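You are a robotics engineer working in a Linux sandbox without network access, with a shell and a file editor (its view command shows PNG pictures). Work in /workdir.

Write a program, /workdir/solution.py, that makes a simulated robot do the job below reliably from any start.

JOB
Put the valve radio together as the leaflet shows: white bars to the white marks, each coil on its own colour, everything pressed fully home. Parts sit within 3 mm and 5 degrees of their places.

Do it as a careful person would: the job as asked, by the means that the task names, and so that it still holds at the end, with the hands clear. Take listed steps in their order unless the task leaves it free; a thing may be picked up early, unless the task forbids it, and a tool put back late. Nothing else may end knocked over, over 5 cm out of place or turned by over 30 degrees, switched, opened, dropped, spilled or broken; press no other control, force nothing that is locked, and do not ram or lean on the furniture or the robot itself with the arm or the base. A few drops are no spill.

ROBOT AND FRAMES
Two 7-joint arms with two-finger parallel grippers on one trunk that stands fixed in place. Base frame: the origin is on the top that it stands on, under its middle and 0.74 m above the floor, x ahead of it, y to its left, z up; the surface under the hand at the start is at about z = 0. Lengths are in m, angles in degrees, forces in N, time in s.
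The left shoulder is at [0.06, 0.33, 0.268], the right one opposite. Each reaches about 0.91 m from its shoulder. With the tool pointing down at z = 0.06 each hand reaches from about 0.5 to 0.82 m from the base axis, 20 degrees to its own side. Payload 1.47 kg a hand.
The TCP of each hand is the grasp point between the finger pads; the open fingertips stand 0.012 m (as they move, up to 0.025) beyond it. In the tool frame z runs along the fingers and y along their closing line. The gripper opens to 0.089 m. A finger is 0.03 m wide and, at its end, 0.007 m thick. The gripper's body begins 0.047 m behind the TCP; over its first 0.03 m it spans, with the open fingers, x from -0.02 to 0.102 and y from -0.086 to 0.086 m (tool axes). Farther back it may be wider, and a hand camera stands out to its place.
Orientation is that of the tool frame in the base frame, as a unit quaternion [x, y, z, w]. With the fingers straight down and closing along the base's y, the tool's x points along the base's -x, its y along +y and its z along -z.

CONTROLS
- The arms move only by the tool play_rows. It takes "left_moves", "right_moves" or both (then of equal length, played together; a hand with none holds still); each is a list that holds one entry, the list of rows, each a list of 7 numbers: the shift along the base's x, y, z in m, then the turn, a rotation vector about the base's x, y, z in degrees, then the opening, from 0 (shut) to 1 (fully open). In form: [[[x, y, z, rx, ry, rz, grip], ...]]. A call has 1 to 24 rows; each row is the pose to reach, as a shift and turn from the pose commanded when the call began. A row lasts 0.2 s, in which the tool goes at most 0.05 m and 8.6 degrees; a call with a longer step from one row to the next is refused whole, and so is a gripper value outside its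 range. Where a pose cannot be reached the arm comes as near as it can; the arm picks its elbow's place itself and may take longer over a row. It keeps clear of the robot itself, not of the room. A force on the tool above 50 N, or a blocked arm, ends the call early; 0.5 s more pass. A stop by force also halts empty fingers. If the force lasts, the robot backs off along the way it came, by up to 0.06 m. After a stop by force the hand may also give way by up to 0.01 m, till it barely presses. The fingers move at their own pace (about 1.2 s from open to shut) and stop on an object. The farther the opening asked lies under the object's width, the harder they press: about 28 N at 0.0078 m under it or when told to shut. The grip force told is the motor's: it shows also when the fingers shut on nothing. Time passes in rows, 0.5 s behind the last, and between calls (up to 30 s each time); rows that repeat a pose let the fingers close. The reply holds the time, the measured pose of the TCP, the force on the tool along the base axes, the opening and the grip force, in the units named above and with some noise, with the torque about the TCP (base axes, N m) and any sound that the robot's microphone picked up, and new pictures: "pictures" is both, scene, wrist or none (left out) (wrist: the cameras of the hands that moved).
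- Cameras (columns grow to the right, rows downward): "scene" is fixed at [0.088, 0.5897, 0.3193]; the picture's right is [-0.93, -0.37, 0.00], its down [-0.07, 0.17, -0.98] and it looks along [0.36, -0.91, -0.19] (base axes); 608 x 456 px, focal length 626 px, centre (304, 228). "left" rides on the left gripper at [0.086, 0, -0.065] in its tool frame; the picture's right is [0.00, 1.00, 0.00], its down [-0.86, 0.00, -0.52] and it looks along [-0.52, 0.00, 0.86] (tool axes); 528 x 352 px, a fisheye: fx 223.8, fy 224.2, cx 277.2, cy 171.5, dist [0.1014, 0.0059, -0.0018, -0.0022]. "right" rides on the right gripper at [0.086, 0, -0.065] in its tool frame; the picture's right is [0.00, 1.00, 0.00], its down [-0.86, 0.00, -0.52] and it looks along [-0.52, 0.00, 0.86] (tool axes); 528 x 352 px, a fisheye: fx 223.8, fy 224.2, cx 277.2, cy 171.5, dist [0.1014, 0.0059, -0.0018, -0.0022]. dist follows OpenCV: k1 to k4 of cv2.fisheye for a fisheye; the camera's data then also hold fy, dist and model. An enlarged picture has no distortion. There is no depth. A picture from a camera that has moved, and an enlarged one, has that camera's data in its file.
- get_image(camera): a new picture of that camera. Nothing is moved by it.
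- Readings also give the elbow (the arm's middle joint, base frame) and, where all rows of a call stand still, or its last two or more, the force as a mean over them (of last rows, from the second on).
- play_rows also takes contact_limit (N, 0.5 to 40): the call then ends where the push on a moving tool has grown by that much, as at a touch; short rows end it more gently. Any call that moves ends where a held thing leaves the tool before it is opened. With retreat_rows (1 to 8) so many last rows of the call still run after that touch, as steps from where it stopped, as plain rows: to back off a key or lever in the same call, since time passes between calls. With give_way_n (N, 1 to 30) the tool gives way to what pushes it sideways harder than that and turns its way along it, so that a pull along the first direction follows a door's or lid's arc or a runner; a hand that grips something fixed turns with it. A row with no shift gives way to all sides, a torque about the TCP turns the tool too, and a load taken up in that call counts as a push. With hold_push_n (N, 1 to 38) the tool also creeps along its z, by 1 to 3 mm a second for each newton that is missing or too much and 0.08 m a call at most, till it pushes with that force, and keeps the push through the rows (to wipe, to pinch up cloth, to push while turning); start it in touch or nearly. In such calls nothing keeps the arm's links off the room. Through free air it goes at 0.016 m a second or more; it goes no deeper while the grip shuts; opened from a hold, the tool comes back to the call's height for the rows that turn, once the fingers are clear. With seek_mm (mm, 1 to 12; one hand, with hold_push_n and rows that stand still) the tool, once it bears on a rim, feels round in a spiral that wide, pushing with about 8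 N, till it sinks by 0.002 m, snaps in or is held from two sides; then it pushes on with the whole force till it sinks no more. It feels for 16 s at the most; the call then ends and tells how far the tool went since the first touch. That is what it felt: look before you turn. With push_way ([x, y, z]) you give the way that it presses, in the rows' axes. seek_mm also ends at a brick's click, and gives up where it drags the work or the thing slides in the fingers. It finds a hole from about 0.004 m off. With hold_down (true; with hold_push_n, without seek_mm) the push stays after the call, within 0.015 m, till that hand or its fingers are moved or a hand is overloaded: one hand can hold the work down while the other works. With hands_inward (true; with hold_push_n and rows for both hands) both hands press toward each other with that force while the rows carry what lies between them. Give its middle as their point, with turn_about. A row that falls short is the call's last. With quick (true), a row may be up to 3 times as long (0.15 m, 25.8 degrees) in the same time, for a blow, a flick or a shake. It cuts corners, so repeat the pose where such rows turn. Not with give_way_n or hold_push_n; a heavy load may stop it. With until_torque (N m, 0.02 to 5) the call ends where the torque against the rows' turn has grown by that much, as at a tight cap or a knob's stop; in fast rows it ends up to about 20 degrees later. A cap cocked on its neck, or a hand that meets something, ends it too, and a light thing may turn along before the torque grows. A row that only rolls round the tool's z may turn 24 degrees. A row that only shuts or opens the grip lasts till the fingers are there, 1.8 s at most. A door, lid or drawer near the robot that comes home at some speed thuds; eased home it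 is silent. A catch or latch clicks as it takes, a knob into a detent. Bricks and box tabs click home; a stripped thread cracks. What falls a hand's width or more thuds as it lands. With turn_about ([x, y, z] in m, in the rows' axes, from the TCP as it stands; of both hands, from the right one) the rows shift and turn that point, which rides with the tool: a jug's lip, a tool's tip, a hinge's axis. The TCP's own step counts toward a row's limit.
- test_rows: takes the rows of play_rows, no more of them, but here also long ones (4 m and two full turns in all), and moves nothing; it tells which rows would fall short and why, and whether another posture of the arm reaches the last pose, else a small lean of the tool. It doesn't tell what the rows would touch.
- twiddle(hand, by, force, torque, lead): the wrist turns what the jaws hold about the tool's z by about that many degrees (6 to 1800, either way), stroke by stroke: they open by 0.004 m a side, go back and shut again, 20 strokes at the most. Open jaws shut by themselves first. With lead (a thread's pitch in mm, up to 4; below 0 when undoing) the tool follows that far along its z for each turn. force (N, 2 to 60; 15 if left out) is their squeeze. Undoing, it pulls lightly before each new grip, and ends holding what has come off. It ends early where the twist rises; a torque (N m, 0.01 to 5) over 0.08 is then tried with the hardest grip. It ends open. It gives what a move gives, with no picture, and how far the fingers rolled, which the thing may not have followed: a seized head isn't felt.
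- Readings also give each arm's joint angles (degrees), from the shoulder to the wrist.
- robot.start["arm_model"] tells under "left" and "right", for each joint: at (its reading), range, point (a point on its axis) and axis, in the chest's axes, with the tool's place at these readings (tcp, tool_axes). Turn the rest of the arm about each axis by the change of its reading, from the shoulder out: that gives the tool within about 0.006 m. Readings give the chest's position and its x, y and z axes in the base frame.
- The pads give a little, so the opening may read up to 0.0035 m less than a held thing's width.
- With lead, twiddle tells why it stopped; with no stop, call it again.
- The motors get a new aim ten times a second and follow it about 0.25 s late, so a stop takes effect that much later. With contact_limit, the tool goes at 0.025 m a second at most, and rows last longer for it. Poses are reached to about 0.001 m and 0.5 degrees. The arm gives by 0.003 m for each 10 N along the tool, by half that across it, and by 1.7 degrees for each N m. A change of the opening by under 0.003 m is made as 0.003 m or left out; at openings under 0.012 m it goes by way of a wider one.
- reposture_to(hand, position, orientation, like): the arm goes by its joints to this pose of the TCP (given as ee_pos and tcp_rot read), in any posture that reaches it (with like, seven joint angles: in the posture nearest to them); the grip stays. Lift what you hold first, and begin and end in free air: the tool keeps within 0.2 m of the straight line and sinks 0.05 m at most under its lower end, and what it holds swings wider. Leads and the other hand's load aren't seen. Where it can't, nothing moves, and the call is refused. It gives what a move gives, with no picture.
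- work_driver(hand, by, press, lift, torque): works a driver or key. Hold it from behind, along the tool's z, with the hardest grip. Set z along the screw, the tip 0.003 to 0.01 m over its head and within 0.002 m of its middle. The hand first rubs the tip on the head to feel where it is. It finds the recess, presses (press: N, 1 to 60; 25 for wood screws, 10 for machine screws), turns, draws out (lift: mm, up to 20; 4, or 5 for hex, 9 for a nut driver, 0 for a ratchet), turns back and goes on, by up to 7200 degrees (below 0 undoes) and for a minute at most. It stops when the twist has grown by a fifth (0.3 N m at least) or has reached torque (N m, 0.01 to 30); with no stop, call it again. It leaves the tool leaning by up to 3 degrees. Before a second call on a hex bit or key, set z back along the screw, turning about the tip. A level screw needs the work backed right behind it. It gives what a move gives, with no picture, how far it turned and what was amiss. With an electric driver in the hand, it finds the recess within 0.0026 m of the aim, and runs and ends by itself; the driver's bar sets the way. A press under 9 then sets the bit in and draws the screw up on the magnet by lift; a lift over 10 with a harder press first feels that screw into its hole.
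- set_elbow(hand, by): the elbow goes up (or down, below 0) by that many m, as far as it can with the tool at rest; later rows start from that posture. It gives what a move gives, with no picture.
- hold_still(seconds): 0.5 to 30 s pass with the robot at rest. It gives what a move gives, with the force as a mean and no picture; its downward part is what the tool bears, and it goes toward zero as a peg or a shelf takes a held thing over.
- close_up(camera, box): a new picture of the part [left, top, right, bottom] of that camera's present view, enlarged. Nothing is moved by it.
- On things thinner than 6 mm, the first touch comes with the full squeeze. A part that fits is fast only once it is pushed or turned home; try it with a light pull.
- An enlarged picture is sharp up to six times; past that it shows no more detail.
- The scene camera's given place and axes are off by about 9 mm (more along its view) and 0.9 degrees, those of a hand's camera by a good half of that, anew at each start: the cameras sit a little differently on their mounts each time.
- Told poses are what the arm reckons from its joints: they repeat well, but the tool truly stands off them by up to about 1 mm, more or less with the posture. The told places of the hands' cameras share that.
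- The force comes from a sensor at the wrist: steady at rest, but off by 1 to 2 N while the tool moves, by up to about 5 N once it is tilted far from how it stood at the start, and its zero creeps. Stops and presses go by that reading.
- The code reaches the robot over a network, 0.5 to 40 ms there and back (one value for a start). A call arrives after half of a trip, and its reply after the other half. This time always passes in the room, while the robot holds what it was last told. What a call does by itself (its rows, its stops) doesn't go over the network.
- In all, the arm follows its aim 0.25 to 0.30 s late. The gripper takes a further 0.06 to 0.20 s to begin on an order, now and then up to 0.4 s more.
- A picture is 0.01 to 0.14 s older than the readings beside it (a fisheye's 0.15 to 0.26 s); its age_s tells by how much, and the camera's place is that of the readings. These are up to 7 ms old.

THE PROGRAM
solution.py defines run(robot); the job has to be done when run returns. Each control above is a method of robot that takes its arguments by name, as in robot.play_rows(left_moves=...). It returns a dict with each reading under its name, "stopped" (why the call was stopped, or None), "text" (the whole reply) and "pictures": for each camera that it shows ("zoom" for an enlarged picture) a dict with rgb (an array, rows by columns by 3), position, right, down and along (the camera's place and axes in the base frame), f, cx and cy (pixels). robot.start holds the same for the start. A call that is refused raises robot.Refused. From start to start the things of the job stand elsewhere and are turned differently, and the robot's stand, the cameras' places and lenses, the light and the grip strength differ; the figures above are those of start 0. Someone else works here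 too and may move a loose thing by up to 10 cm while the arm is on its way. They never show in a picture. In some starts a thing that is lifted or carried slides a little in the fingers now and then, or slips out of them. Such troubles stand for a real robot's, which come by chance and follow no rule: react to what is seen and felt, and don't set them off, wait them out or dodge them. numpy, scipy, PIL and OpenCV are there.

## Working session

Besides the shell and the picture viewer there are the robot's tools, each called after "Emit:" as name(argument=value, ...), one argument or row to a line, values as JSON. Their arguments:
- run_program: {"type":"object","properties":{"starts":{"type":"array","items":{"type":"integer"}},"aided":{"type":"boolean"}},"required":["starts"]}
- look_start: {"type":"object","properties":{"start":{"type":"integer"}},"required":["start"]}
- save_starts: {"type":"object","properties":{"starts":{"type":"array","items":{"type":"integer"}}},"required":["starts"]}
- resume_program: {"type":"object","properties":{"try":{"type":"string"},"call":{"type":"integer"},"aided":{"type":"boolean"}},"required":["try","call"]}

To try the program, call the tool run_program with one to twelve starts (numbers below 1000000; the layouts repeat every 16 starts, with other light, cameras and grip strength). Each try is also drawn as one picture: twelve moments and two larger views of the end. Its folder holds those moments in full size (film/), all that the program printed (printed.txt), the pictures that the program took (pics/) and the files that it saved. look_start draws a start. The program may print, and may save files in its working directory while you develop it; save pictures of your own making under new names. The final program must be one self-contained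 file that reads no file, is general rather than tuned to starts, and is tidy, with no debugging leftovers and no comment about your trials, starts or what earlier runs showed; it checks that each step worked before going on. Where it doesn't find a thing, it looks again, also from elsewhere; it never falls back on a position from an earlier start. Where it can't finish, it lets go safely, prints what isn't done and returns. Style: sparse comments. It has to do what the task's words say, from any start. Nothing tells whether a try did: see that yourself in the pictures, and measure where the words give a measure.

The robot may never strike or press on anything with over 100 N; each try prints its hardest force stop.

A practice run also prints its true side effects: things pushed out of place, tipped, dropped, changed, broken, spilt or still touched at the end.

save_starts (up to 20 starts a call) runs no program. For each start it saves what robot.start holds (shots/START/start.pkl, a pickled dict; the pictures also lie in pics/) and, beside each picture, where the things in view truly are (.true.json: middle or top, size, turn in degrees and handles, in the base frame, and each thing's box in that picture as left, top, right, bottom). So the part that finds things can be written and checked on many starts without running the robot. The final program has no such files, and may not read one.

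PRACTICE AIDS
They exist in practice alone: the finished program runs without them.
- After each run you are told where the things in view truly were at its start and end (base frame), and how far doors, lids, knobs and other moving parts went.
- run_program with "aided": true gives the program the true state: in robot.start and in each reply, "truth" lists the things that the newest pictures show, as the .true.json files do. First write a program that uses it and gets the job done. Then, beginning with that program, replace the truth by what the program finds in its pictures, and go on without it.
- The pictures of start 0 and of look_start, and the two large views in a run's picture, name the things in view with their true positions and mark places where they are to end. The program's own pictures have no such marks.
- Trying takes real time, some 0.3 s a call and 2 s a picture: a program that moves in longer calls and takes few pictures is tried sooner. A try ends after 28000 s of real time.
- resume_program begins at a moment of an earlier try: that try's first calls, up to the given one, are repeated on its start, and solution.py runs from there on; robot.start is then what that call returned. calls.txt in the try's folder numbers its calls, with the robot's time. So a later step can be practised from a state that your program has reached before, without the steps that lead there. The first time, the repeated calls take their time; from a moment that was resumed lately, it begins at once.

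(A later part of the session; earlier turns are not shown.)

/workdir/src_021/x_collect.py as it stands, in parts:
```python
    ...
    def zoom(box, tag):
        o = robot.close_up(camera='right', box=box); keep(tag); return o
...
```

Emit:
run_program(
  starts=[121,124,125,127,112,113,114,115,116,117,118,119],
)

```text
start 121: the program ran to its end; ended at 960 s after 763 calls; force stops 4, the hardest at 50 N; side effects: none; picture: runs/027_start121/film.png
truly, at the start (base frame, m): radio chassis middle [0.323, -0.065, 0.028], turned -90.0 degrees; small valve middle [0.327, -0.306, 0.055], turned 90.0 degrees; small valve middle [0.326, -0.432, 0.055], turned 90.0 degrees; small valve middle [0.326, -0.492, 0.055], turned 90.0 degrees; big valve middle [0.326, -0.368, 0.068], turned 90.0 degrees; red coil middle [0.264, -0.368, 0.042], turned 90.0 degrees; green coil middle [0.264, -0.492, 0.042], turned 90.0 degrees; screening can middle [0.454, -0.377, 0.037], turned 64.0 degrees; screening can middle [0.406, -0.481, 0.037], turned 94.0 degrees; brown crystal middle [0.264, -0.432, 0.03], turned 90.0 degrees; yellow voltage plug middle [0.265, -0.306, 0.025], turned 90.0 degrees; small cream knob middle [0.474, -0.168, 0.01], turned 104.0 degrees; big black knob middle [0.44, -0.307, 0.01], turned 104.0 degrees; small cream knob middle [0.417, -0.249, 0.01], turned 96.0 degrees; valve block middle [0.295, -0.399, 0.01], turned -90.0 degrees; teal cell middle [0.316, 0.158, 0.038], turned 10.0 degrees
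truly, at the end (base frame, m): radio chassis middle [0.323, -0.065, 0.028], turned -90.0 degrees; small valve middle [0.378, 0.038, 0.08], turned 90.0 degrees; small valve middle [0.378, -0.028, 0.08], turned 90.0 degrees; small valve middle [0.378, -0.094, 0.08], turned 90.0 degrees; big valve middle [0.378, -0.164, 0.093], turned 90.0 degrees; red coil middle [0.323, 0.03, 0.072], turned 90.0 degrees; green coil middle [0.323, -0.047, 0.072], turned 90.0 degrees; screening can middle [0.323, 0.03, 0.079], turned 64.0 degrees; screening can middle [0.323, -0.047, 0.079], turned 155.0 degrees; brown crystal middle [0.323, -0.115, 0.055], turned -90.0 degrees; yellow voltage plug middle [0.323, -0.17, 0.05], turned -90.0 degrees; small cream knob middle [0.266, 0.027, 0.055], turned -168.0 degrees; big black knob middle [0.266, -0.077, 0.055], turned 103.0 degrees; small cream knob middle [0.266, -0.163, 0.055], turned 146.0 degrees; teal cell middle [0.27, 0.242, 0.038], turned 160.0 degrees; teal cell middle [0.27, 0.2, 0.038], turned 90.0 degrees

start 124: the program ran to its end; ended at 959 s after 725 calls; force stops 1, the hardest at 50 N; side effects: none; picture: runs/027_start124/film.png
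truly, at the start (base frame, m): radio chassis middle [0.323, -0.065, 0.028], turned -90.0 degrees; small valve middle [0.253, -0.261, 0.055], turned 94.0 degrees; small valve middle [0.261, -0.387, 0.055], turned 94.0 degrees; small valve middle [0.265, -0.447, 0.055], turned 94.0 degrees; big valve middle [0.257, -0.323, 0.068], turned 94.0 degrees; red coil middle [0.195, -0.327, 0.042], turned 94.0 degrees; green coil middle [0.203, -0.451, 0.042], turned 94.0 degrees; screening can middle [0.431, -0.366, 0.037], turned 76.0 degrees; screening can middle [0.361, -0.447, 0.037], turned 81.0 degrees; brown crystal middle [0.199, -0.391, 0.03], turned 94.0 degrees; yellow voltage plug middle [0.191, -0.265, 0.025], turned 94.0 degrees; small cream knob middle [0.362, -0.255, 0.01], turned 86.0 degrees; big black knob middle [0.366, -0.305, 0.01], turned 98.0 degrees; small cream knob middle [0.45, -0.288, 0.01], turned 108.0 degrees; valve block middle [0.228, -0.356, 0.01], turned -86.0 degrees; leaflet middle [0.606, -0.179, 0.133], turned -86.0 degrees
truly, at the end (base frame, m): radio chassis middle [0.323, -0.065, 0.028], turned -90.0 degrees; small valve middle [0.378, -0.094, 0.08], turned 90.0 degrees; small valve middle [0.378, -0.028, 0.08], turned 90.0 degrees; small valve middle [0.378, 0.038, 0.08], turned 90.0 degrees; big valve middle [0.378, -0.164, 0.093], turned 90.0 degrees; red coil middle [0.323, 0.03, 0.072], turned 90.0 degrees; green coil middle [0.323, -0.047, 0.072], turned 90.0 degrees; screening can middle [0.323, -0.047, 0.079], turned 126.0 degrees; screening can middle [0.323, 0.03, 0.079], turned 81.0 degrees; brown crystal middle [0.323, -0.115, 0.055], turned -90.0 degrees; yellow voltage plug middle [0.323, -0.17, 0.05], turned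 -90.0 degrees; small cream knob middle [0.266, -0.163, 0.055], turned 107.0 degrees; big black knob middle [0.266, -0.077, 0.055], turned 99.0 degrees; small cream knob middle [0.266, 0.027, 0.055], turned 108.0 degrees; teal cell middle [0.27, 0.242, 0.038], turned 160.0 degrees; teal cell middle [0.27, 0.2, 0.038], turned 90.0 degrees

start 125: the program ran to its end; ended at 966 s after 738 calls; force stops 0; side effects: none; picture: runs/027_start125/film.png
truly, at the start (base frame, m): radio chassis middle [0.323, -0.065, 0.028], turned -90.0 degrees; small valve middle [0.259, -0.246, 0.055], turned 95.0 degrees; small valve middle [0.269, -0.372, 0.055], turned 95.0 degrees; small valve middle [0.274, -0.431, 0.055], turned 95.0 degrees; big valve middle [0.264, -0.308, 0.068], turned 95.0 degrees; red coil middle [0.202, -0.313, 0.042], turned 95.0 degrees; green coil middle [0.213, -0.437, 0.042], turned 95.0 degrees; screening can middle [0.531, -0.366, 0.037], turned 101.0 degrees; screening can middle [0.343, -0.486, 0.037], turned 88.0 degrees; brown crystal middle [0.207, -0.377, 0.03], turned 95.0 degrees; yellow voltage plug middle [0.197, -0.251, 0.025], turned 95.0 degrees; small cream knob middle [0.477, -0.125, 0.01], turned 70.0 degrees; big black knob middle [0.391, -0.338, 0.01], turned 86.0 degrees; small cream knob middle [0.475, -0.265, 0.01], turned 82.0 degrees; valve block middle [0.236, -0.341, 0.01], turned -85.0 degrees; leaflet middle [0.629, -0.097, 0.133], turned -92.0 degrees
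truly, at the end (base frame, m): radio chassis middle [0.323, -0.065, 0.028], turned -90.0 degrees; small valve middle [0.378, -0.094, 0.08], turned 90.0 degrees; small valve middle [0.378, -0.028, 0.08], turned 90.0 degrees; small valve middle [0.378, 0.038, 0.08], turned 90.0 degrees; big valve middle [0.378, -0.164, 0.093], turned 90.0 degrees; red coil middle [0.323, 0.03, 0.072], turned 90.0 degrees; green coil middle [0.323, -0.047, 0.072], turned 90.0 degrees; screening can middle [0.323, 0.03, 0.079], turned 101.0 degrees; screening can middle [0.323, -0.047, 0.079], turned 7.0 degrees; brown crystal middle [0.323, -0.115, 0.055], turned -90.0 degrees; yellow voltage plug middle [0.323, -0.17, 0.05], turned -90.0 degrees; small cream knob middle [0.266, -0.163, 0.055], turned 100.0 degrees; big black knob middle [0.266, -0.077, 0.055], turned 115.0 degrees; small cream knob middle [0.266, 0.027, 0.055], turned 82.0 degrees; teal cell middle [0.27, 0.242, 0.038], turned 160.0 degrees; teal cell middle [0.27, 0.2, 0.038], turned 90.0 degrees

start 127: the program ran to its end; ended at 949 s after 734 calls; force stops 0; side effects: none; picture: runs/027_start127/film.png
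truly, at the start (base frame, m): radio chassis middle [0.323, -0.065, 0.028], turned -90.0 degrees; small valve middle [0.265, -0.252, 0.055], turned 96.0 degrees; small valve middle [0.278, -0.377, 0.055], turned 96.0 degrees; small valve middle [0.285, -0.437, 0.055], turned 96.0 degrees; big valve middle [0.272, -0.313, 0.068], turned 96.0 degrees; red coil middle [0.21, -0.32, 0.042], turned 96.0 degrees; green coil middle [0.223, -0.443, 0.042], turned 96.0 degrees; screening can middle [0.416, -0.38, 0.037], turned 107.0 degrees; screening can middle [0.38, -0.492, 0.037], turned 70.0 degrees; brown crystal middle [0.217, -0.383, 0.03], turned 96.0 degrees; yellow voltage plug middle [0.203, -0.258, 0.025], turned 96.0 degrees; small cream knob middle [0.458, -0.186, 0.01], turned 120.0 degrees; big black knob middle [0.35, -0.283, 0.01], turned 102.0 degrees; small cream knob middle [0.446, -0.26, 0.01], turned 79.0 degrees; leaflet middle [0.608, -0.256, 0.133], turned -96.0 degrees; valve block middle [0.244, -0.347, 0.01], turned -84.0 degrees
truly, at the end (base frame, m): radio chassis middle [0.322, -0.065, 0.028], turned -90.0 degrees; small valve middle [0.377, -0.095, 0.08], turned 90.0 degrees; small valve middle [0.378, -0.029, 0.08], turned 90.0 degrees; small valve middle [0.378, 0.037, 0.08], turned 90.0 degrees; big valve middle [0.377, -0.165, 0.093], turned 90.0 degrees; red coil middle [0.323, 0.03, 0.072], turned 90.0 degrees; green coil middle [0.322, -0.047, 0.072], turned 90.0 degrees; screening can middle [0.323, 0.03, 0.079], turned 107.0 degrees; screening can middle [0.323, -0.047, 0.079], turned 9.0 degrees; brown crystal middle [0.322, -0.115, 0.055], turned -90.0 degrees; yellow voltage plug middle [0.322, -0.17, 0.05], turned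 -90.0 degrees; small cream knob middle [0.265, -0.163, 0.055], turned 140.0 degrees; big black knob middle [0.265, -0.077, 0.055], turned 103.0 degrees; small cream knob middle [0.266, 0.027, 0.055], turned 79.0 degrees; teal cell middle [0.27, 0.242, 0.038], turned 160.0 degrees; teal cell middle [0.27, 0.2, 0.038], turned 90.0 degrees

start 112: the program ran to its end; ended at 999 s after 770 calls; force stops 0; side effects: none; picture: runs/027_start112/film.png
truly, at the start (base frame, m): radio chassis middle [0.323, -0.065, 0.028], turned -90.0 degrees; small valve middle [0.346, -0.267, 0.055], turned 88.0 degrees; small valve middle [0.341, -0.392, 0.055], turned 88.0 degrees; small valve middle [0.339, -0.452, 0.055], turned 88.0 degrees; big valve middle [0.344, -0.329, 0.068], turned 88.0 degrees; red coil middle [0.282, -0.326, 0.042], turned 88.0 degrees; green coil middle [0.277, -0.45, 0.042], turned 88.0 degrees; screening can middle [0.415, -0.368, 0.037], turned 90.0 degrees; screening can middle [0.497, -0.447, 0.037], turned 92.0 degrees; brown crystal middle [0.279, -0.39, 0.03], turned 88.0 degrees; yellow voltage plug middle [0.284, -0.264, 0.025], turned 88.0 degrees; small cream knob middle [0.414, -0.236, 0.01], turned 113.0 degrees; big black knob middle [0.41, -0.302, 0.01], turned 92.0 degrees; small cream knob middle [0.461, -0.205, 0.01], turned 63.0 degrees; leaflet middle [0.604, -0.177, 0.133], turned -86.0 degrees; valve block middle [0.311, -0.358, 0.01], turned -92.0 degrees
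truly, at the end (base frame, m): radio chassis middle [0.323, -0.065, 0.028], turned -90.0 degrees; small valve middle [0.378, 0.038, 0.08], turned 90.0 degrees; small valve middle [0.378, -0.094, 0.08], turned 90.0 degrees; small valve middle [0.378, -0.028, 0.08], turned 90.0 degrees; big valve middle [0.378, -0.164, 0.093], turned 90.0 degrees; red coil middle [0.323, 0.03, 0.072], turned 90.0 degrees; green coil middle [0.323, -0.047, 0.072], turned 90.0 degrees; screening can middle [0.323, 0.03, 0.079], turned 90.0 degrees; screening can middle [0.323, -0.047, 0.079], turned 143.0 degrees; brown crystal middle [0.323, -0.115, 0.055], turned -90.0 degrees; yellow voltage plug middle [0.323, -0.17, 0.05], turned -90.0 degrees; small cream knob middle [0.266, -0.163, 0.055], turned -169.0 degrees; big black knob middle [0.266, -0.077, 0.055], turned 94.0 degrees; small cream knob middle [0.266, 0.027, 0.055], turned 163.0 degrees; teal cell middle [0.27, 0.242, 0.038], turned 160.0 degrees; teal cell middle [0.27, 0.2, 0.038], turned 90.0 degrees

start 113: the program ran to its end; ended at 949 s after 717 calls; force stops 1, the hardest at 50 N; side effects: none; picture: runs/027_start113/film.png
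truly, at the start (base frame, m): radio chassis middle [0.323, -0.065, 0.028], turned -90.0 degrees; small valve middle [0.296, -0.281, 0.055], turned 90.0 degrees; small valve middle [0.296, -0.407, 0.055], turned 90.0 degrees; small valve middle [0.296, -0.467, 0.055], turned 90.0 degrees; big valve middle [0.296, -0.343, 0.068], turned 90.0 degrees; red coil middle [0.234, -0.343, 0.042], turned 90.0 degrees; green coil middle [0.234, -0.467, 0.042], turned 90.0 degrees; screening can middle [0.449, -0.384, 0.037], turned 100.0 degrees; screening can middle [0.438, -0.469, 0.037], turned 63.0 degrees; brown crystal middle [0.234, -0.407, 0.03], turned 90.0 degrees; yellow voltage plug middle [0.234, -0.281, 0.025], turned 90.0 degrees; small cream knob middle [0.374, -0.241, 0.01], turned 103.0 degrees; big black knob middle [0.428, -0.295, 0.01], turned 84.0 degrees; small cream knob middle [0.467, -0.133, 0.01], turned 55.0 degrees; leaflet middle [0.608, -0.135, 0.133], turned -90.0 degrees; valve block middle [0.265, -0.374, 0.01], turned -90.0 degrees
truly, at the end (base frame, m): radio chassis middle [0.323, -0.065, 0.028], turned -90.0 degrees; small valve middle [0.378, 0.038, 0.08], turned 90.0 degrees; small valve middle [0.378, -0.028, 0.08], turned 90.0 degrees; small valve middle [0.378, -0.094, 0.08], turned 90.0 degrees; big valve middle [0.378, -0.164, 0.093], turned 90.0 degrees; red coil middle [0.323, 0.03, 0.072], turned 90.0 degrees; green coil middle [0.323, -0.047, 0.072], turned 90.0 degrees; screening can middle [0.323, 0.03, 0.079], turned 100.0 degrees; screening can middle [0.323, -0.047, 0.079], turned 72.0 degrees; brown crystal middle [0.323, -0.115, 0.055], turned -90.0 degrees; yellow voltage plug middle [0.323, -0.17, 0.05], turned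 -90.0 degrees; small cream knob middle [0.266, -0.163, 0.055], turned -108.0 degrees; big black knob middle [0.266, -0.077, 0.055], turned 84.0 degrees; small cream knob middle [0.266, 0.027, 0.055], turned 156.0 degrees; teal cell middle [0.27, 0.242, 0.038], turned 160.0 degrees; teal cell middle [0.27, 0.2, 0.038], turned 90.0 degrees

start 114: the program ran to its end; ended at 954 s after 739 calls; force stops 0; side effects: none; picture: runs/027_start114/film.png
truly, at the start (base frame, m): radio chassis middle [0.323, -0.065, 0.028], turned -90.0 degrees; small valve middle [0.302, -0.261, 0.055], turned 88.0 degrees; small valve middle [0.299, -0.387, 0.055], turned 88.0 degrees; small valve middle [0.298, -0.447, 0.055], turned 88.0 degrees; big valve middle [0.301, -0.323, 0.068], turned 88.0 degrees; red coil middle [0.239, -0.322, 0.042], turned 88.0 degrees; green coil middle [0.236, -0.446, 0.042], turned 88.0 degrees; screening can middle [0.411, -0.384, 0.037], turned 94.0 degrees; screening can middle [0.38, -0.455, 0.037], turned 76.0 degrees; brown crystal middle [0.237, -0.386, 0.03], turned 88.0 degrees; yellow voltage plug middle [0.24, -0.26, 0.025], turned 88.0 degrees; small cream knob middle [0.398, -0.238, 0.01], turned 92.0 degrees; big black knob middle [0.405, -0.299, 0.01], turned 82.0 degrees; small cream knob middle [0.47, -0.168, 0.01], turned 91.0 degrees; teal cell middle [0.316, 0.158, 0.038], turned 10.0 degrees; leaflet middle [0.596, -0.243, 0.133], turned -89.0 degrees
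truly, at the end (base frame, m): radio chassis middle [0.323, -0.065, 0.028], turned -90.0 degrees; small valve middle [0.378, 0.038, 0.08], turned 90.0 degrees; small valve middle [0.378, -0.094, 0.08], turned 90.0 degrees; small valve middle [0.378, -0.028, 0.08], turned 90.0 degrees; big valve middle [0.378, -0.164, 0.093], turned 90.0 degrees; red coil middle [0.323, 0.03, 0.072], turned 90.0 degrees; green coil middle [0.323, -0.047, 0.072], turned 90.0 degrees; screening can middle [0.323, 0.03, 0.079], turned 89.0 degrees; screening can middle [0.323, -0.047, 0.079], turned 143.0 degrees; brown crystal middle [0.323, -0.115, 0.055], turned -90.0 degrees; yellow voltage plug middle [0.323, -0.17, 0.05], turned -90.0 degrees; small cream knob middle [0.266, 0.027, 0.055], turned 157.0 degrees; big black knob middle [0.266, -0.077, 0.055], turned 91.0 degrees; small cream knob middle [0.266, -0.163, 0.055], turned 91.0 degrees; teal cell middle [0.27, 0.242, 0.038], turned 160.0 degrees; teal cell middle [0.27, 0.2, 0.038], turned 90.0 degrees

start 115: the program ran to its end; ended at 971 s after 721 calls; force stops 0; side effects: none; picture: runs/027_start115/film.png
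truly, at the start (base frame, m): radio chassis middle [0.273, -0.215, 0.028], turned -90.0 degrees; small valve middle [0.145, -0.429, 0.055], turned 118.0 degrees; small valve middle [0.203, -0.54, 0.055], turned 118.0 degrees; small valve middle [0.23, -0.594, 0.055], turned 118.0 degrees; big valve middle [0.173, -0.484, 0.068], turned 118.0 degrees; red coil middle [0.118, -0.512, 0.042], turned 118.0 degrees; green coil middle [0.175, -0.622, 0.042], turned 118.0 degrees; screening can middle [0.313, -0.461, 0.037], turned 88.0 degrees; screening can middle [0.411, -0.577, 0.037], turned 79.0 degrees; brown crystal middle [0.148, -0.569, 0.03], turned 118.0 degrees; yellow voltage plug middle [0.09, -0.457, 0.025], turned 118.0 degrees; small cream knob middle [0.409, -0.276, 0.01], turned 105.0 degrees; big black knob middle [0.387, -0.449, 0.01], turned 60.0 degrees; small cream knob middle [0.408, -0.374, 0.01], turned 66.0 degrees; valve block middle [0.16, -0.525, 0.01], turned -62.0 degrees; green contact board middle [0.36, 0.05, 0.021], turned -90.0 degrees
truly, at the end (base frame, m): radio chassis middle [0.273, -0.215, 0.028], turned -90.0 degrees; small valve middle [0.328, -0.244, 0.08], turned 90.0 degrees; small valve middle [0.328, -0.178, 0.08], turned 90.0 degrees; small valve middle [0.328, -0.112, 0.08], turned 90.0 degrees; big valve middle [0.328, -0.314, 0.093], turned 90.0 degrees; screening can middle [0.273, -0.12, 0.079], turned 87.0 degrees; screening can middle [0.273, -0.197, 0.079], turned 78.0 degrees; brown crystal middle [0.273, -0.265, 0.055], turned -90.0 degrees; yellow voltage plug middle [0.273, -0.32, 0.05], turned 90.0 degrees; small cream knob middle [0.216, -0.123, 0.055], turned 112.0 degrees; big black knob middle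 [0.216, -0.227, 0.055], turned 130.0 degrees; small cream knob middle [0.216, -0.313, 0.055], turned 71.0 degrees; teal cell middle [0.22, 0.092, 0.038], turned 160.0 degrees; teal cell middle [0.22, 0.05, 0.038], turned 90.0 degrees; teal cell middle [0.266, 0.092, 0.038], turned -60.0 degrees; teal cell middle [0.266, 0.05, 0.038], turned 80.0 degrees

start 116: the program ran to its end; ended at 945 s after 733 calls; force stops 0; side effects: none; picture: runs/027_start116/film.png
truly, at the start (base frame, m): radio chassis middle [0.323, -0.165, 0.028], turned -90.0 degrees; small valve middle [0.29, -0.417, 0.055], turned 65.0 degrees; small valve middle [0.237, -0.531, 0.055], turned 65.0 degrees; small valve middle [0.211, -0.585, 0.055], turned 65.0 degrees; big valve middle [0.264, -0.473, 0.068], turned 65.0 degrees; red coil middle [0.208, -0.447, 0.042], turned 65.0 degrees; green coil middle [0.155, -0.559, 0.042], turned 65.0 degrees; screening can middle [0.453, -0.473, 0.037], turned 91.0 degrees; screening can middle [0.445, -0.584, 0.037], turned 121.0 degrees; brown crystal middle [0.18, -0.505, 0.03], turned 65.0 degrees; yellow voltage plug middle [0.234, -0.391, 0.025], turned 65.0 degrees; small cream knob middle [0.457, -0.268, 0.01], turned 78.0 degrees; big black knob middle [0.384, -0.45, 0.01], turned 66.0 degrees; small cream knob middle [0.441, -0.344, 0.01], turned 121.0 degrees; leaflet middle [0.602, -0.332, 0.133], turned -93.0 degrees; valve block middle [0.223, -0.488, 0.01], turned -115.0 degrees
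truly, at the end (base frame, m): radio chassis middle [0.323, -0.165, 0.028], turned -90.0 degrees; small valve middle [0.378, -0.062, 0.08], turned 90.0 degrees; small valve middle [0.378, -0.128, 0.08], turned 90.0 degrees; small valve middle [0.378, -0.194, 0.08], turned 90.0 degrees; big valve middle [0.378, -0.264, 0.093], turned 90.0 degrees; red coil middle [0.323, -0.07, 0.072], turned 90.0 degrees; green coil middle [0.323, -0.147, 0.072], turned 90.0 degrees; screening can middle [0.323, -0.07, 0.079], turned 92.0 degrees; screening can middle [0.323, -0.147, 0.079], turned -138.0 degrees; brown crystal middle [0.323, -0.215, 0.055], turned -90.0 degrees; yellow voltage plug middle [0.323, -0.27, 0.05], turned -90.0 degrees; small cream knob middle [0.266, -0.263, 0.055], turned 76.0 degrees; big black knob middle [0.266, -0.177, 0.055], turned 66.0 degrees; small cream knob middle [0.266, -0.073, 0.055], turned 121.0 degrees; teal cell middle [0.27, 0.142, 0.038], turned 160.0 degrees; teal cell middle [0.27, 0.1, 0.038], turned 90.0 degrees

start 117: the program ran to its end; ended at 970 s after 753 calls; force stops 0; side effects: none; picture: runs/027_start117/film.png
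truly, at the start (base frame, m): radio chassis middle [0.323, -0.065, 0.028], turned -90.0 degrees; small valve middle [0.219, -0.294, 0.055], turned 103.0 degrees; small valve middle [0.248, -0.417, 0.055], turned 103.0 degrees; small valve middle [0.262, -0.475, 0.055], turned 103.0 degrees; big valve middle [0.233, -0.355, 0.068], turned 103.0 degrees; red coil middle [0.173, -0.369, 0.042], turned 103.0 degrees; green coil middle [0.202, -0.49, 0.042], turned 103.0 degrees; screening can middle [0.356, -0.341, 0.037], turned 122.0 degrees; screening can middle [0.389, -0.467, 0.037], turned 75.0 degrees; brown crystal middle [0.188, -0.431, 0.03], turned 103.0 degrees; yellow voltage plug middle [0.159, -0.309, 0.025], turned 103.0 degrees; small cream knob middle [0.332, -0.275, 0.01], turned 118.0 degrees; big black knob middle [0.454, -0.317, 0.01], turned 86.0 degrees; small cream knob middle [0.439, -0.169, 0.01], turned 83.0 degrees; leaflet middle [0.602, -0.125, 0.133], turned -88.0 degrees; teal cell middle [0.316, 0.158, 0.038], turned 10.0 degrees
truly, at the end (base frame, m): radio chassis middle [0.323, -0.065, 0.028], turned -90.0 degrees; small valve middle [0.378, -0.094, 0.08], turned 90.0 degrees; small valve middle [0.378, -0.028, 0.08], turned 90.0 degrees; small valve middle [0.378, 0.038, 0.08], turned 90.0 degrees; big valve middle [0.378, -0.164, 0.093], turned 90.0 degrees; screening can middle [0.323, 0.03, 0.079], turned 122.0 degrees; screening can middle [0.323, -0.047, 0.079], turned 145.0 degrees; brown crystal middle [0.323, -0.115, 0.055], turned -90.0 degrees; yellow voltage plug middle [0.323, -0.17, 0.05], turned -90.0 degrees; small cream knob middle [0.266, 0.027, 0.055], turned 119.0 degrees; big black knob middle [0.266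, -0.077, 0.055], turned 87.0 degrees; small cream knob middle [0.266, -0.163, 0.055], turned 86.0 degrees; teal cell middle [0.27, 0.242, 0.038], turned 160.0 degrees; teal cell middle [0.27, 0.2, 0.038], turned 90.0 degrees; teal cell middle [0.316, 0.242, 0.038], turned -60.0 degrees; teal cell middle [0.316, 0.2, 0.038], turned 80.0 degrees

start 118: the program ran to its end; ended at 954 s after 737 calls; force stops 0; side effects: none; picture: runs/027_start118/film.png
truly, at the start (base frame, m): radio chassis middle [0.323, -0.065, 0.028], turned -90.0 degrees; small valve middle [0.287, -0.308, 0.055], turned 82.0 degrees; small valve middle [0.269, -0.433, 0.055], turned 82.0 degrees; small valve middle [0.261, -0.492, 0.055], turned 82.0 degrees; big valve middle [0.278, -0.369, 0.068], turned 82.0 degrees; red coil middle [0.217, -0.36, 0.042], turned 82.0 degrees; green coil middle [0.199, -0.483, 0.042], turned 82.0 degrees; screening can middle [0.464, -0.359, 0.037], turned 86.0 degrees; screening can middle [0.368, -0.362, 0.037], turned 99.0 degrees; brown crystal middle [0.208, -0.424, 0.03], turned 82.0 degrees; yellow voltage plug middle [0.226, -0.299, 0.025], turned 82.0 degrees; small cream knob middle [0.368, -0.3, 0.01], turned 84.0 degrees; big black knob middle [0.455, -0.182, 0.01], turned 100.0 degrees; small cream knob middle [0.438, -0.24, 0.01], turned 81.0 degrees; valve block middle [0.243, -0.395, 0.01], turned -98.0 degrees; leaflet middle [0.617, -0.197, 0.133], turned -93.0 degrees
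truly, at the end (base frame, m): radio chassis middle [0.323, -0.065, 0.028], turned -90.0 degrees; small valve middle [0.378, 0.038, 0.08], turned 90.0 degrees; small valve middle [0.378, -0.028, 0.08], turned 90.0 degrees; small valve middle [0.378, -0.094, 0.08], turned 90.0 degrees; big valve middle [0.378, -0.164, 0.093], turned 90.0 degrees; red coil middle [0.323, 0.03, 0.072], turned 90.0 degrees; green coil middle [0.323, -0.047, 0.072], turned 90.0 degrees; screening can middle [0.323, 0.03, 0.079], turned 86.0 degrees; screening can middle [0.323, -0.047, 0.079], turned 99.0 degrees; brown crystal middle [0.323, -0.115, 0.055], turned -90.0 degrees; yellow voltage plug middle [0.323, -0.17, 0.05], turned -90.0 degrees; small cream knob middle [0.266, -0.163, 0.055], turned 101.0 degrees; big black knob middle [0.266, -0.077, 0.055], turned 110.0 degrees; small cream knob middle [0.266, 0.027, 0.055], turned 80.0 degrees; teal cell middle [0.27, 0.242, 0.038], turned 160.0 degrees; teal cell middle [0.27, 0.2, 0.038], turned 90.0 degrees

start 119: the program ran to its end; ended at 944 s after 749 calls; force stops 0; side effects: none; picture: runs/027_start119/film.png
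truly, at the start (base frame, m): radio chassis middle [0.323, -0.065, 0.028], turned -90.0 degrees; small valve middle [0.305, -0.294, 0.055], turned 71.0 degrees; small valve middle [0.264, -0.413, 0.055], turned 71.0 degrees; small valve middle [0.245, -0.47, 0.055], turned 71.0 degrees; big valve middle [0.285, -0.352, 0.068], turned 71.0 degrees; red coil middle [0.226, -0.332, 0.042], turned 71.0 degrees; green coil middle [0.186, -0.45, 0.042], turned 71.0 degrees; screening can middle [0.441, -0.384, 0.037], turned 69.0 degrees; screening can middle [0.425, -0.483, 0.037], turned 81.0 degrees; brown crystal middle [0.205, -0.393, 0.03], turned 71.0 degrees; yellow voltage plug middle [0.246, -0.274, 0.025], turned 71.0 degrees; small cream knob middle [0.451, -0.11, 0.01], turned 110.0 degrees; big black knob middle [0.407, -0.309, 0.01], turned 121.0 degrees; small cream knob middle [0.464, -0.294, 0.01], turned 85.0 degrees; teal cell middle [0.316, 0.158, 0.038], turned 10.0 degrees; valve block middle [0.245, -0.372, 0.01], turned -109.0 degrees
truly, at the end (base frame, m): radio chassis middle [0.323, -0.065, 0.028], turned -90.0 degrees; small valve middle [0.378, 0.038, 0.08], turned 90.0 degrees; small valve middle [0.378, -0.028, 0.08], turned 90.0 degrees; small valve middle [0.378, -0.094, 0.08], turned 90.0 degrees; big valve middle [0.378, -0.164, 0.093], turned 90.0 degrees; red coil middle [0.323, 0.03, 0.072], turned 90.0 degrees; green coil middle [0.323, -0.047, 0.072], turned 90.0 degrees; screening can middle [0.323, 0.03, 0.079], turned 68.0 degrees; screening can middle [0.323, -0.047, 0.079], turned 92.0 degrees; brown crystal middle [0.323, -0.115, 0.055], turned -90.0 degrees; yellow voltage plug middle [0.323, -0.17, 0.05], turned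 -90.0 degrees; small cream knob middle [0.266, -0.163, 0.055], turned 118.0 degrees; big black knob middle [0.266, -0.077, 0.055], turned 122.0 degrees; small cream knob middle [0.266, 0.027, 0.055], turned -179.0 degrees; teal cell middle [0.27, 0.242, 0.038], turned 160.0 degrees; teal cell middle [0.27, 0.2, 0.038], turned 90.0 degrees
```

```bash
cd /workdir; for d in runs/027_*; do echo "$d: $(wc -c < $d/printed.txt) bytes printed; snaps $(grep -c snap $d/calls.txt)"; done; ls runs/027_start121; ls runs/027_start121/film; head -c 1500 runs/027_start121/calls.txt; ls v | head -100
```

```text
runs/027_start112: 0 bytes printed; snaps 0
runs/027_start113: 0 bytes printed; snaps 0
runs/027_start114: 0 bytes printed; snaps 0
runs/027_start115: 0 bytes printed; snaps 0
runs/027_start116: 0 bytes printed; snaps 0
runs/027_start117: 0 bytes printed; snaps 0
runs/027_start118: 0 bytes printed; snaps 0
runs/027_start119: 0 bytes printed; snaps 0
runs/027_start121: 0 bytes printed; snaps 0
runs/027_start124: 0 bytes printed; snaps 0
runs/027_start125: 0 bytes printed; snaps 0
runs/027_start127: 0 bytes printed; snaps 0
calls.txt
film
film.png
pics
printed.txt
solution.py
00_0s.png
01_41s.png
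02_87s.png
03_124s.png
04_177s.png
05_246s.png
06_305s.png
07_421s.png
08_576s.png
09_711s.png
10_832s.png
11_960s.png
1 1.0 s play_rows
2 6.1 s reposture_to
3 7.7 s reposture_to
4 8.7 s hold_still
5 8.7 s get_image
6 14.0 s reposture_to
7 15.0 s hold_still
8 15.0 s close_up
9 17.5 s reposture_to
10 18.5 s hold_still
11 18.5 s close_up
12 21.3 s reposture_to
13 22.3 s hold_still
14 22.3 s close_up
15 24.6 s reposture_to
16 25.6 s hold_still
17 25.6 s close_up
18 26.9 s reposture_to
19 27.9 s hold_still
20 27.9 s close_up
21 33.3 s reposture_to
22 34.3 s hold_still
23 34.3 s get_image
24 37.0 s reposture_to
25 38.0 s hold_still
26 38.0 s close_up
27 41.3 s reposture_to
28 42.3 s hold_still
29 42.3 s close_up
30 43.9 s reposture_to
31 44.9 s hold_still
32 44.9 s close_up
33 55.9 s play_rows
34 56.9 s hold_still
35 56.9 s close_up
36 57.0 s close_up
37 60.1 s play_rows
38 61.4 s reposture_to
39 61.4 s test_rows
40 62.4 s hold_still
41 62.4 s close_up
42 64.6 s play_rows
43 65.6 s hold_still
44 65.6 s close_up
45 69.1 s play_rows
46 70.7 s play_rows
47 71.7 s hold_still
48 73.4 s play_rows
49 75.7 s play_rows
50 78.1 s reposture_to
51 80.2 s play_rows
52 81.2 s hold_still
53 81.2 s close_up
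54 81.3 s close_up
55 84.6 s play_rows
56 84.6 s test_rows
57 86.8 s play_rows
58 87.7 s play_rows
59 88.6 s play_rows
60 89.6 s hold_still
61 91.2 s play_rows
62 92.1 s play_rows
63 93.0 s play_rows
64 94.0 s play_rows
65 94.9 s play_rows
66 95.8 s play_rows
67 96.8 s play_rows
68 97.8 s hold_still
69 98.9 s play_rows
70 100.6 s play_rows
71 102.6 s play_rows
72 104.3 s play_rows
73 105.2 s reposture_to
74 10a.png
all_left.png
all_right.png
all_scene.png
b.png
show.png
top.png
```

View /workdir/runs/027_start121/film.png

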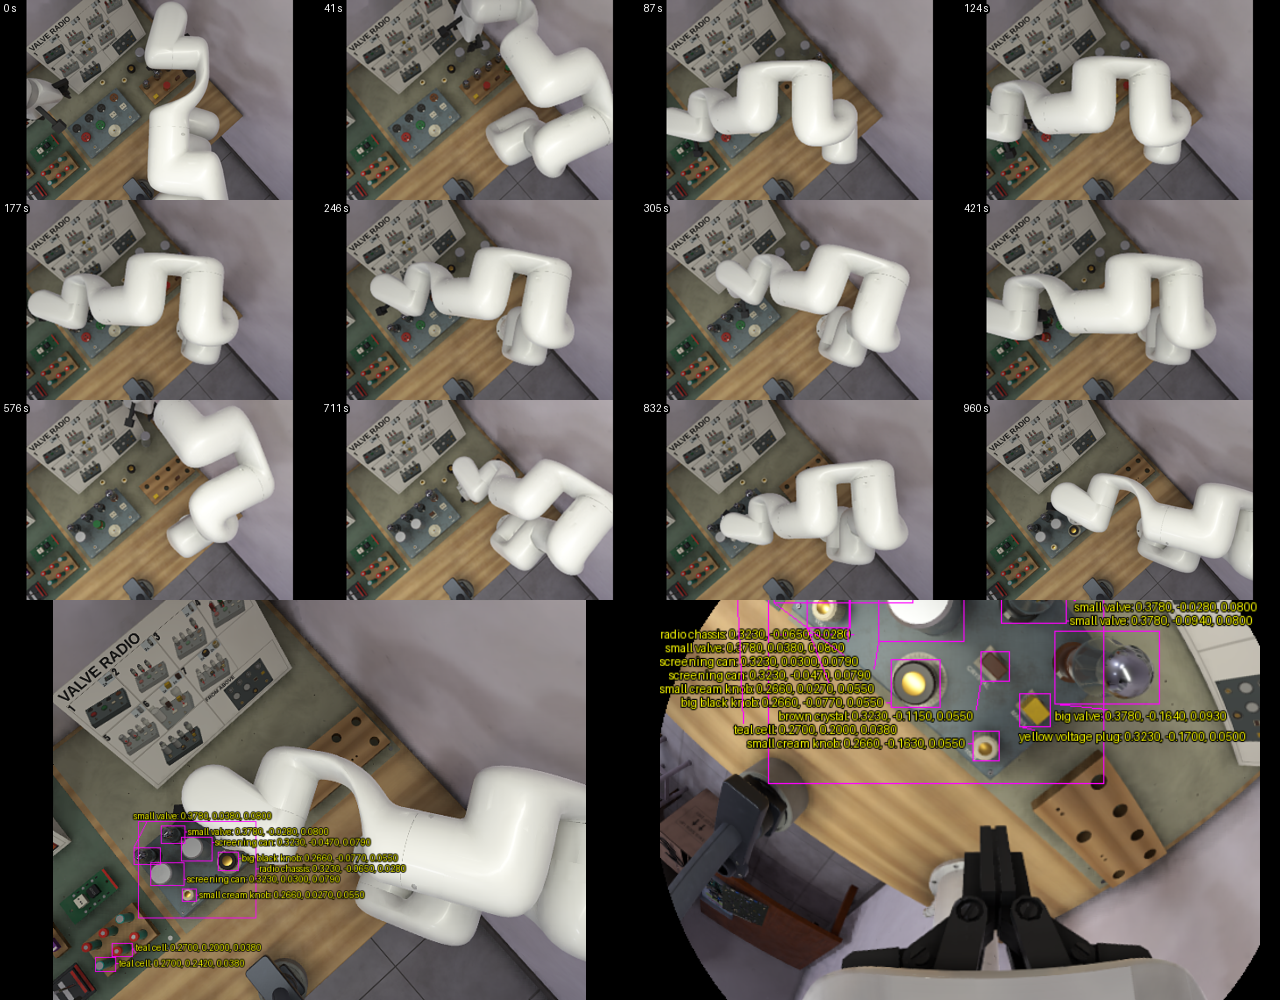

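```bash
cd /workdir && ls runs | head -20; ls runs/00[1-4]*/pics | head -120; ls pics | head; ls dev
```

```text
002_start0
003_start0
004_start14
005_start0
006_start0
007_start0
008_start0
009_start0
010_start0
011_start0
012_start17
012_start19
013_start16
013_start20
013_start21
013_start22
013_start23
013_start24
013_start25
013_start26
XL.pkl
ba.pkl
ba.py
bars.pkl
base0.py
base1.py
cal.pkl
d.sh
drift.pkl
drift.py
drift2.py
drift3.py
drift4.py
drift5.py
ed.py
ev.py
fallen.py
flat.pkl
found.pkl
h.py
hs.py
kin.py
kin2.py
l.sh
ls.py
margins.py
mont.py
r.sh
sba.py
show.py
show12.py
show2.py
show3.py
show4.py
snapf.py
sum.sh
t1.py
t10.py
t11.py
t12.pkl
t12.py
t12a.pkl
t13.py
t14.py
t15.py
t16.py
t2.py
t3.py
t4.py
t5.py
t6.py
t7.py
t8.py
t9.py
top.py
vis0.pyls: cannot access 'runs/00[1-4]*/pics': No such file or directory
```

```bash
cd /workdir && ls runs/002_start0 runs/003_start0 runs/004_start14 | head -120; ls runs/027_start121/pics | head -40
```

```text
runs/002_start0:
S.pkl
calls.txt
film.png
printed.txt
solution.py

runs/003_start0:
S.pkl
calls.txt
film.png
printed.txt
solution.py

runs/004_start14:
calls.txt
film.png
log.txt
printed.txt
solution.py
000_left.json
000_left.png
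000_right.json
000_right.png
000_scene.json
000_scene.png
006_right.json
006_right.png
010_zoom.json
010_zoom.png
013_zoom.json
013_zoom.png
017_zoom.json
017_zoom.png
020_zoom.json
020_zoom.png
024_zoom.json
024_zoom.png
028_right.json
028_right.png
031_zoom.json
031_zoom.png
035_zoom.json
035_zoom.png
038_zoom.json
038_zoom.png
042_zoom.json
042_zoom.png
043_zoom.json
043_zoom.png
049_zoom.json
049_zoom.png
052_zoom.json
052_zoom.png
064_zoom.json
064_zoom.png
065_zoom.json
065_zoom.png
112_zoom.json
112_zoom.png
```

```bash
cd /workdir && cp solution.py final_027.py && cp -r src src_027 && cat > solution.py <<'EOF'
import numpy as np
def run(robot):
    robot.get_image(camera='right')
    for box in ([150,0,290,110],[260,0,400,110],[150,60,290,170],[260,60,400,170]):
        robot.close_up(camera='right', box=box)
EOF
```

```text
(no output)
```

View /workdir/runs/027_start112/pics/028_right.png

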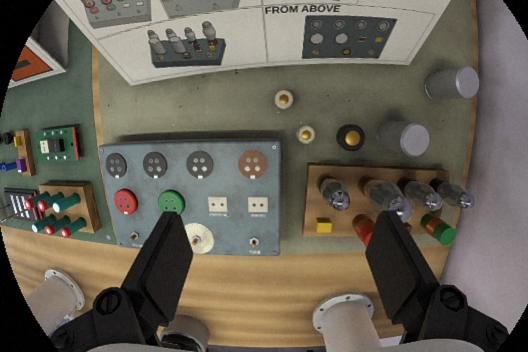

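```bash
cd /workdir && cat > solution.py <<'EOF'
import numpy as np
def run(robot):
    robot.close_up(camera='right', box=[290,0,400,70])
    robot.close_up(camera='right', box=[265,75,375,160])
    robot.close_up(camera='right', box=[175,180,285,262])
    r=robot.play_rows(right_moves=[[[0,0,0,0,-6*k,0,1] for k in range(1,6)]+[[0,0,0,0,-30,0,1]]])
    print(r['text'])
    robot.hold_still(seconds=1)
    robot.get_image(camera='right')
    for box in ([110,0,280,115],[260,0,430,115],[110,80,280,195],[260,80,430,195]):
        robot.close_up(camera='right', box=box)
EOF
```

```text
(no output)
```

Emit:
resume_program(
  try="027_start112",
  call=23,
)

```text
start 112: the program ran to its end; ended at 40 s after 10 calls; force stops 0; side effects: none; picture: runs/028_start112/film.png
truly, at the start (base frame, m): radio chassis middle [0.323, -0.065, 0.028], turned -90.0 degrees; small valve middle [0.346, -0.267, 0.055], turned 88.0 degrees; small valve middle [0.341, -0.392, 0.055], turned 88.0 degrees; small valve middle [0.339, -0.452, 0.055], turned 88.0 degrees; big valve middle [0.344, -0.329, 0.068], turned 88.0 degrees; red coil middle [0.282, -0.326, 0.042], turned 88.0 degrees; green coil middle [0.277, -0.45, 0.042], turned 88.0 degrees; screening can middle [0.415, -0.368, 0.037], turned 90.0 degrees; screening can middle [0.497, -0.447, 0.037], turned 92.0 degrees; brown crystal middle [0.279, -0.39, 0.03], turned 88.0 degrees; yellow voltage plug middle [0.284, -0.264, 0.025], turned 88.0 degrees; small cream knob middle [0.414, -0.236, 0.01], turned 113.0 degrees; big black knob middle [0.41, -0.302, 0.01], turned 92.0 degrees; small cream knob middle [0.461, -0.205, 0.01], turned 63.0 degrees; leaflet middle [0.604, -0.177, 0.133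], turned -86.0 degrees; valve block middle [0.311, -0.358, 0.01], turned -92.0 degrees
truly, at the end (base frame, m): radio chassis middle [0.323, -0.065, 0.028], turned -90.0 degrees; small valve middle [0.346, -0.267, 0.055], turned 88.0 degrees; small valve middle [0.341, -0.392, 0.055], turned 88.0 degrees; small valve middle [0.339, -0.452, 0.055], turned 88.0 degrees; big valve middle [0.344, -0.329, 0.068], turned 88.0 degrees; red coil middle [0.282, -0.326, 0.042], turned 88.0 degrees; green coil middle [0.277, -0.45, 0.042], turned 88.0 degrees; screening can middle [0.415, -0.368, 0.037], turned 90.0 degrees; screening can middle [0.497, -0.447, 0.037], turned 92.0 degrees; brown crystal middle [0.279, -0.39, 0.03], turned 88.0 degrees; yellow voltage plug middle [0.284, -0.264, 0.025], turned 88.0 degrees; small cream knob middle [0.414, -0.236, 0.01], turned 113.0 degrees; big black knob middle [0.41, -0.302, 0.01], turned 92.0 degrees; small cream knob middle [0.461, -0.205, 0.01], turned 63.0 degrees; leaflet middle [0.604, -0.177, 0.133], turned -86.0 degrees; valve block middle [0.311, -0.358, 0.01], turned -92.0 degrees
time: 37.8
left_ee_pos: [0.3797, 0.3298, 0.3497]
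left_tcp_rot: [0.708, 0.706, 0.001, 0.0]
left_contact_force: [0.3, 0.1, 0.4]
left_ft_torque: [0.0, 0.04, 0.0]
left_width: 0.0888
left_grip_force: 0.0
left_joint angles: [-0.5, -30.7, 0.4, 125.3, 0.1, 85.3, 89.8]
left_elbow: [-0.0439, 0.329, 0.5471]
right_ee_pos: [0.3804, -0.196, 0.243]
right_tcp_rot: [0.918, -0.002, 0.397, 0.0]
right_contact_force: [-0.1, 0.0, 0.5]
right_ft_torque: [0.01, 0.06, -0.01]
right_width: 0.0888
right_grip_force: 0.0
right_joint angles: [9.7, -57.4, 26.1, 174.8, -4.7, 18.3, 36.8]
right_elbow: [-0.1619, -0.344, 0.465]
right joints allow a turn about the tool's z of: [100.0, -260.0]
chest position: [-0.0, 0.0, 0.2682]
chest axes: [[1.0, 0.0, 0.0], [0.0, 1.0, 0.0], [0.0, 0.0, 1.0]]
```

```bash
cd /workdir && cp final_027.py solution.py && d=$(ls -d runs/028*) && echo $d && ls $d/pics && python - <<'EOF'
import glob
from PIL import Image
fs=sorted(glob.glob('/workdir/runs/028*/pics/*zoom.png'))[-7:]
ims=[Image.open(f) for f in fs]
print([i.size for i in ims])
W,H=760,520
m=Image.new('RGB',(2*W,2*H))
for k,i in enumerate(ims[3:]): m.paste(i.resize((W,H)),((k%2)*W,(k//2)*H))
m.save('/workdir/v/a.png')
m=Image.new('RGB',(2*W,2*H))
for k,i in enumerate(ims[:3]): m.paste(i.resize((W,H)),((k%2)*W,(k//2)*H))
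m.save('/workdir/v/b.png')
EOF
```

```text
runs/028_start112
029_right.json
029_right.png
030_zoom.json
030_zoom.png
031_zoom.json
031_zoom.png
032_zoom.json
032_zoom.png
035_right.json
035_right.png
036_zoom.json
036_zoom.png
037_zoom.json
037_zoom.png
038_zoom.json
038_zoom.png
039_zoom.json
039_zoom.png
[(528, 528), (528, 528), (528, 528), (528, 528), (528, 528), (528, 528), (528, 528)]
```

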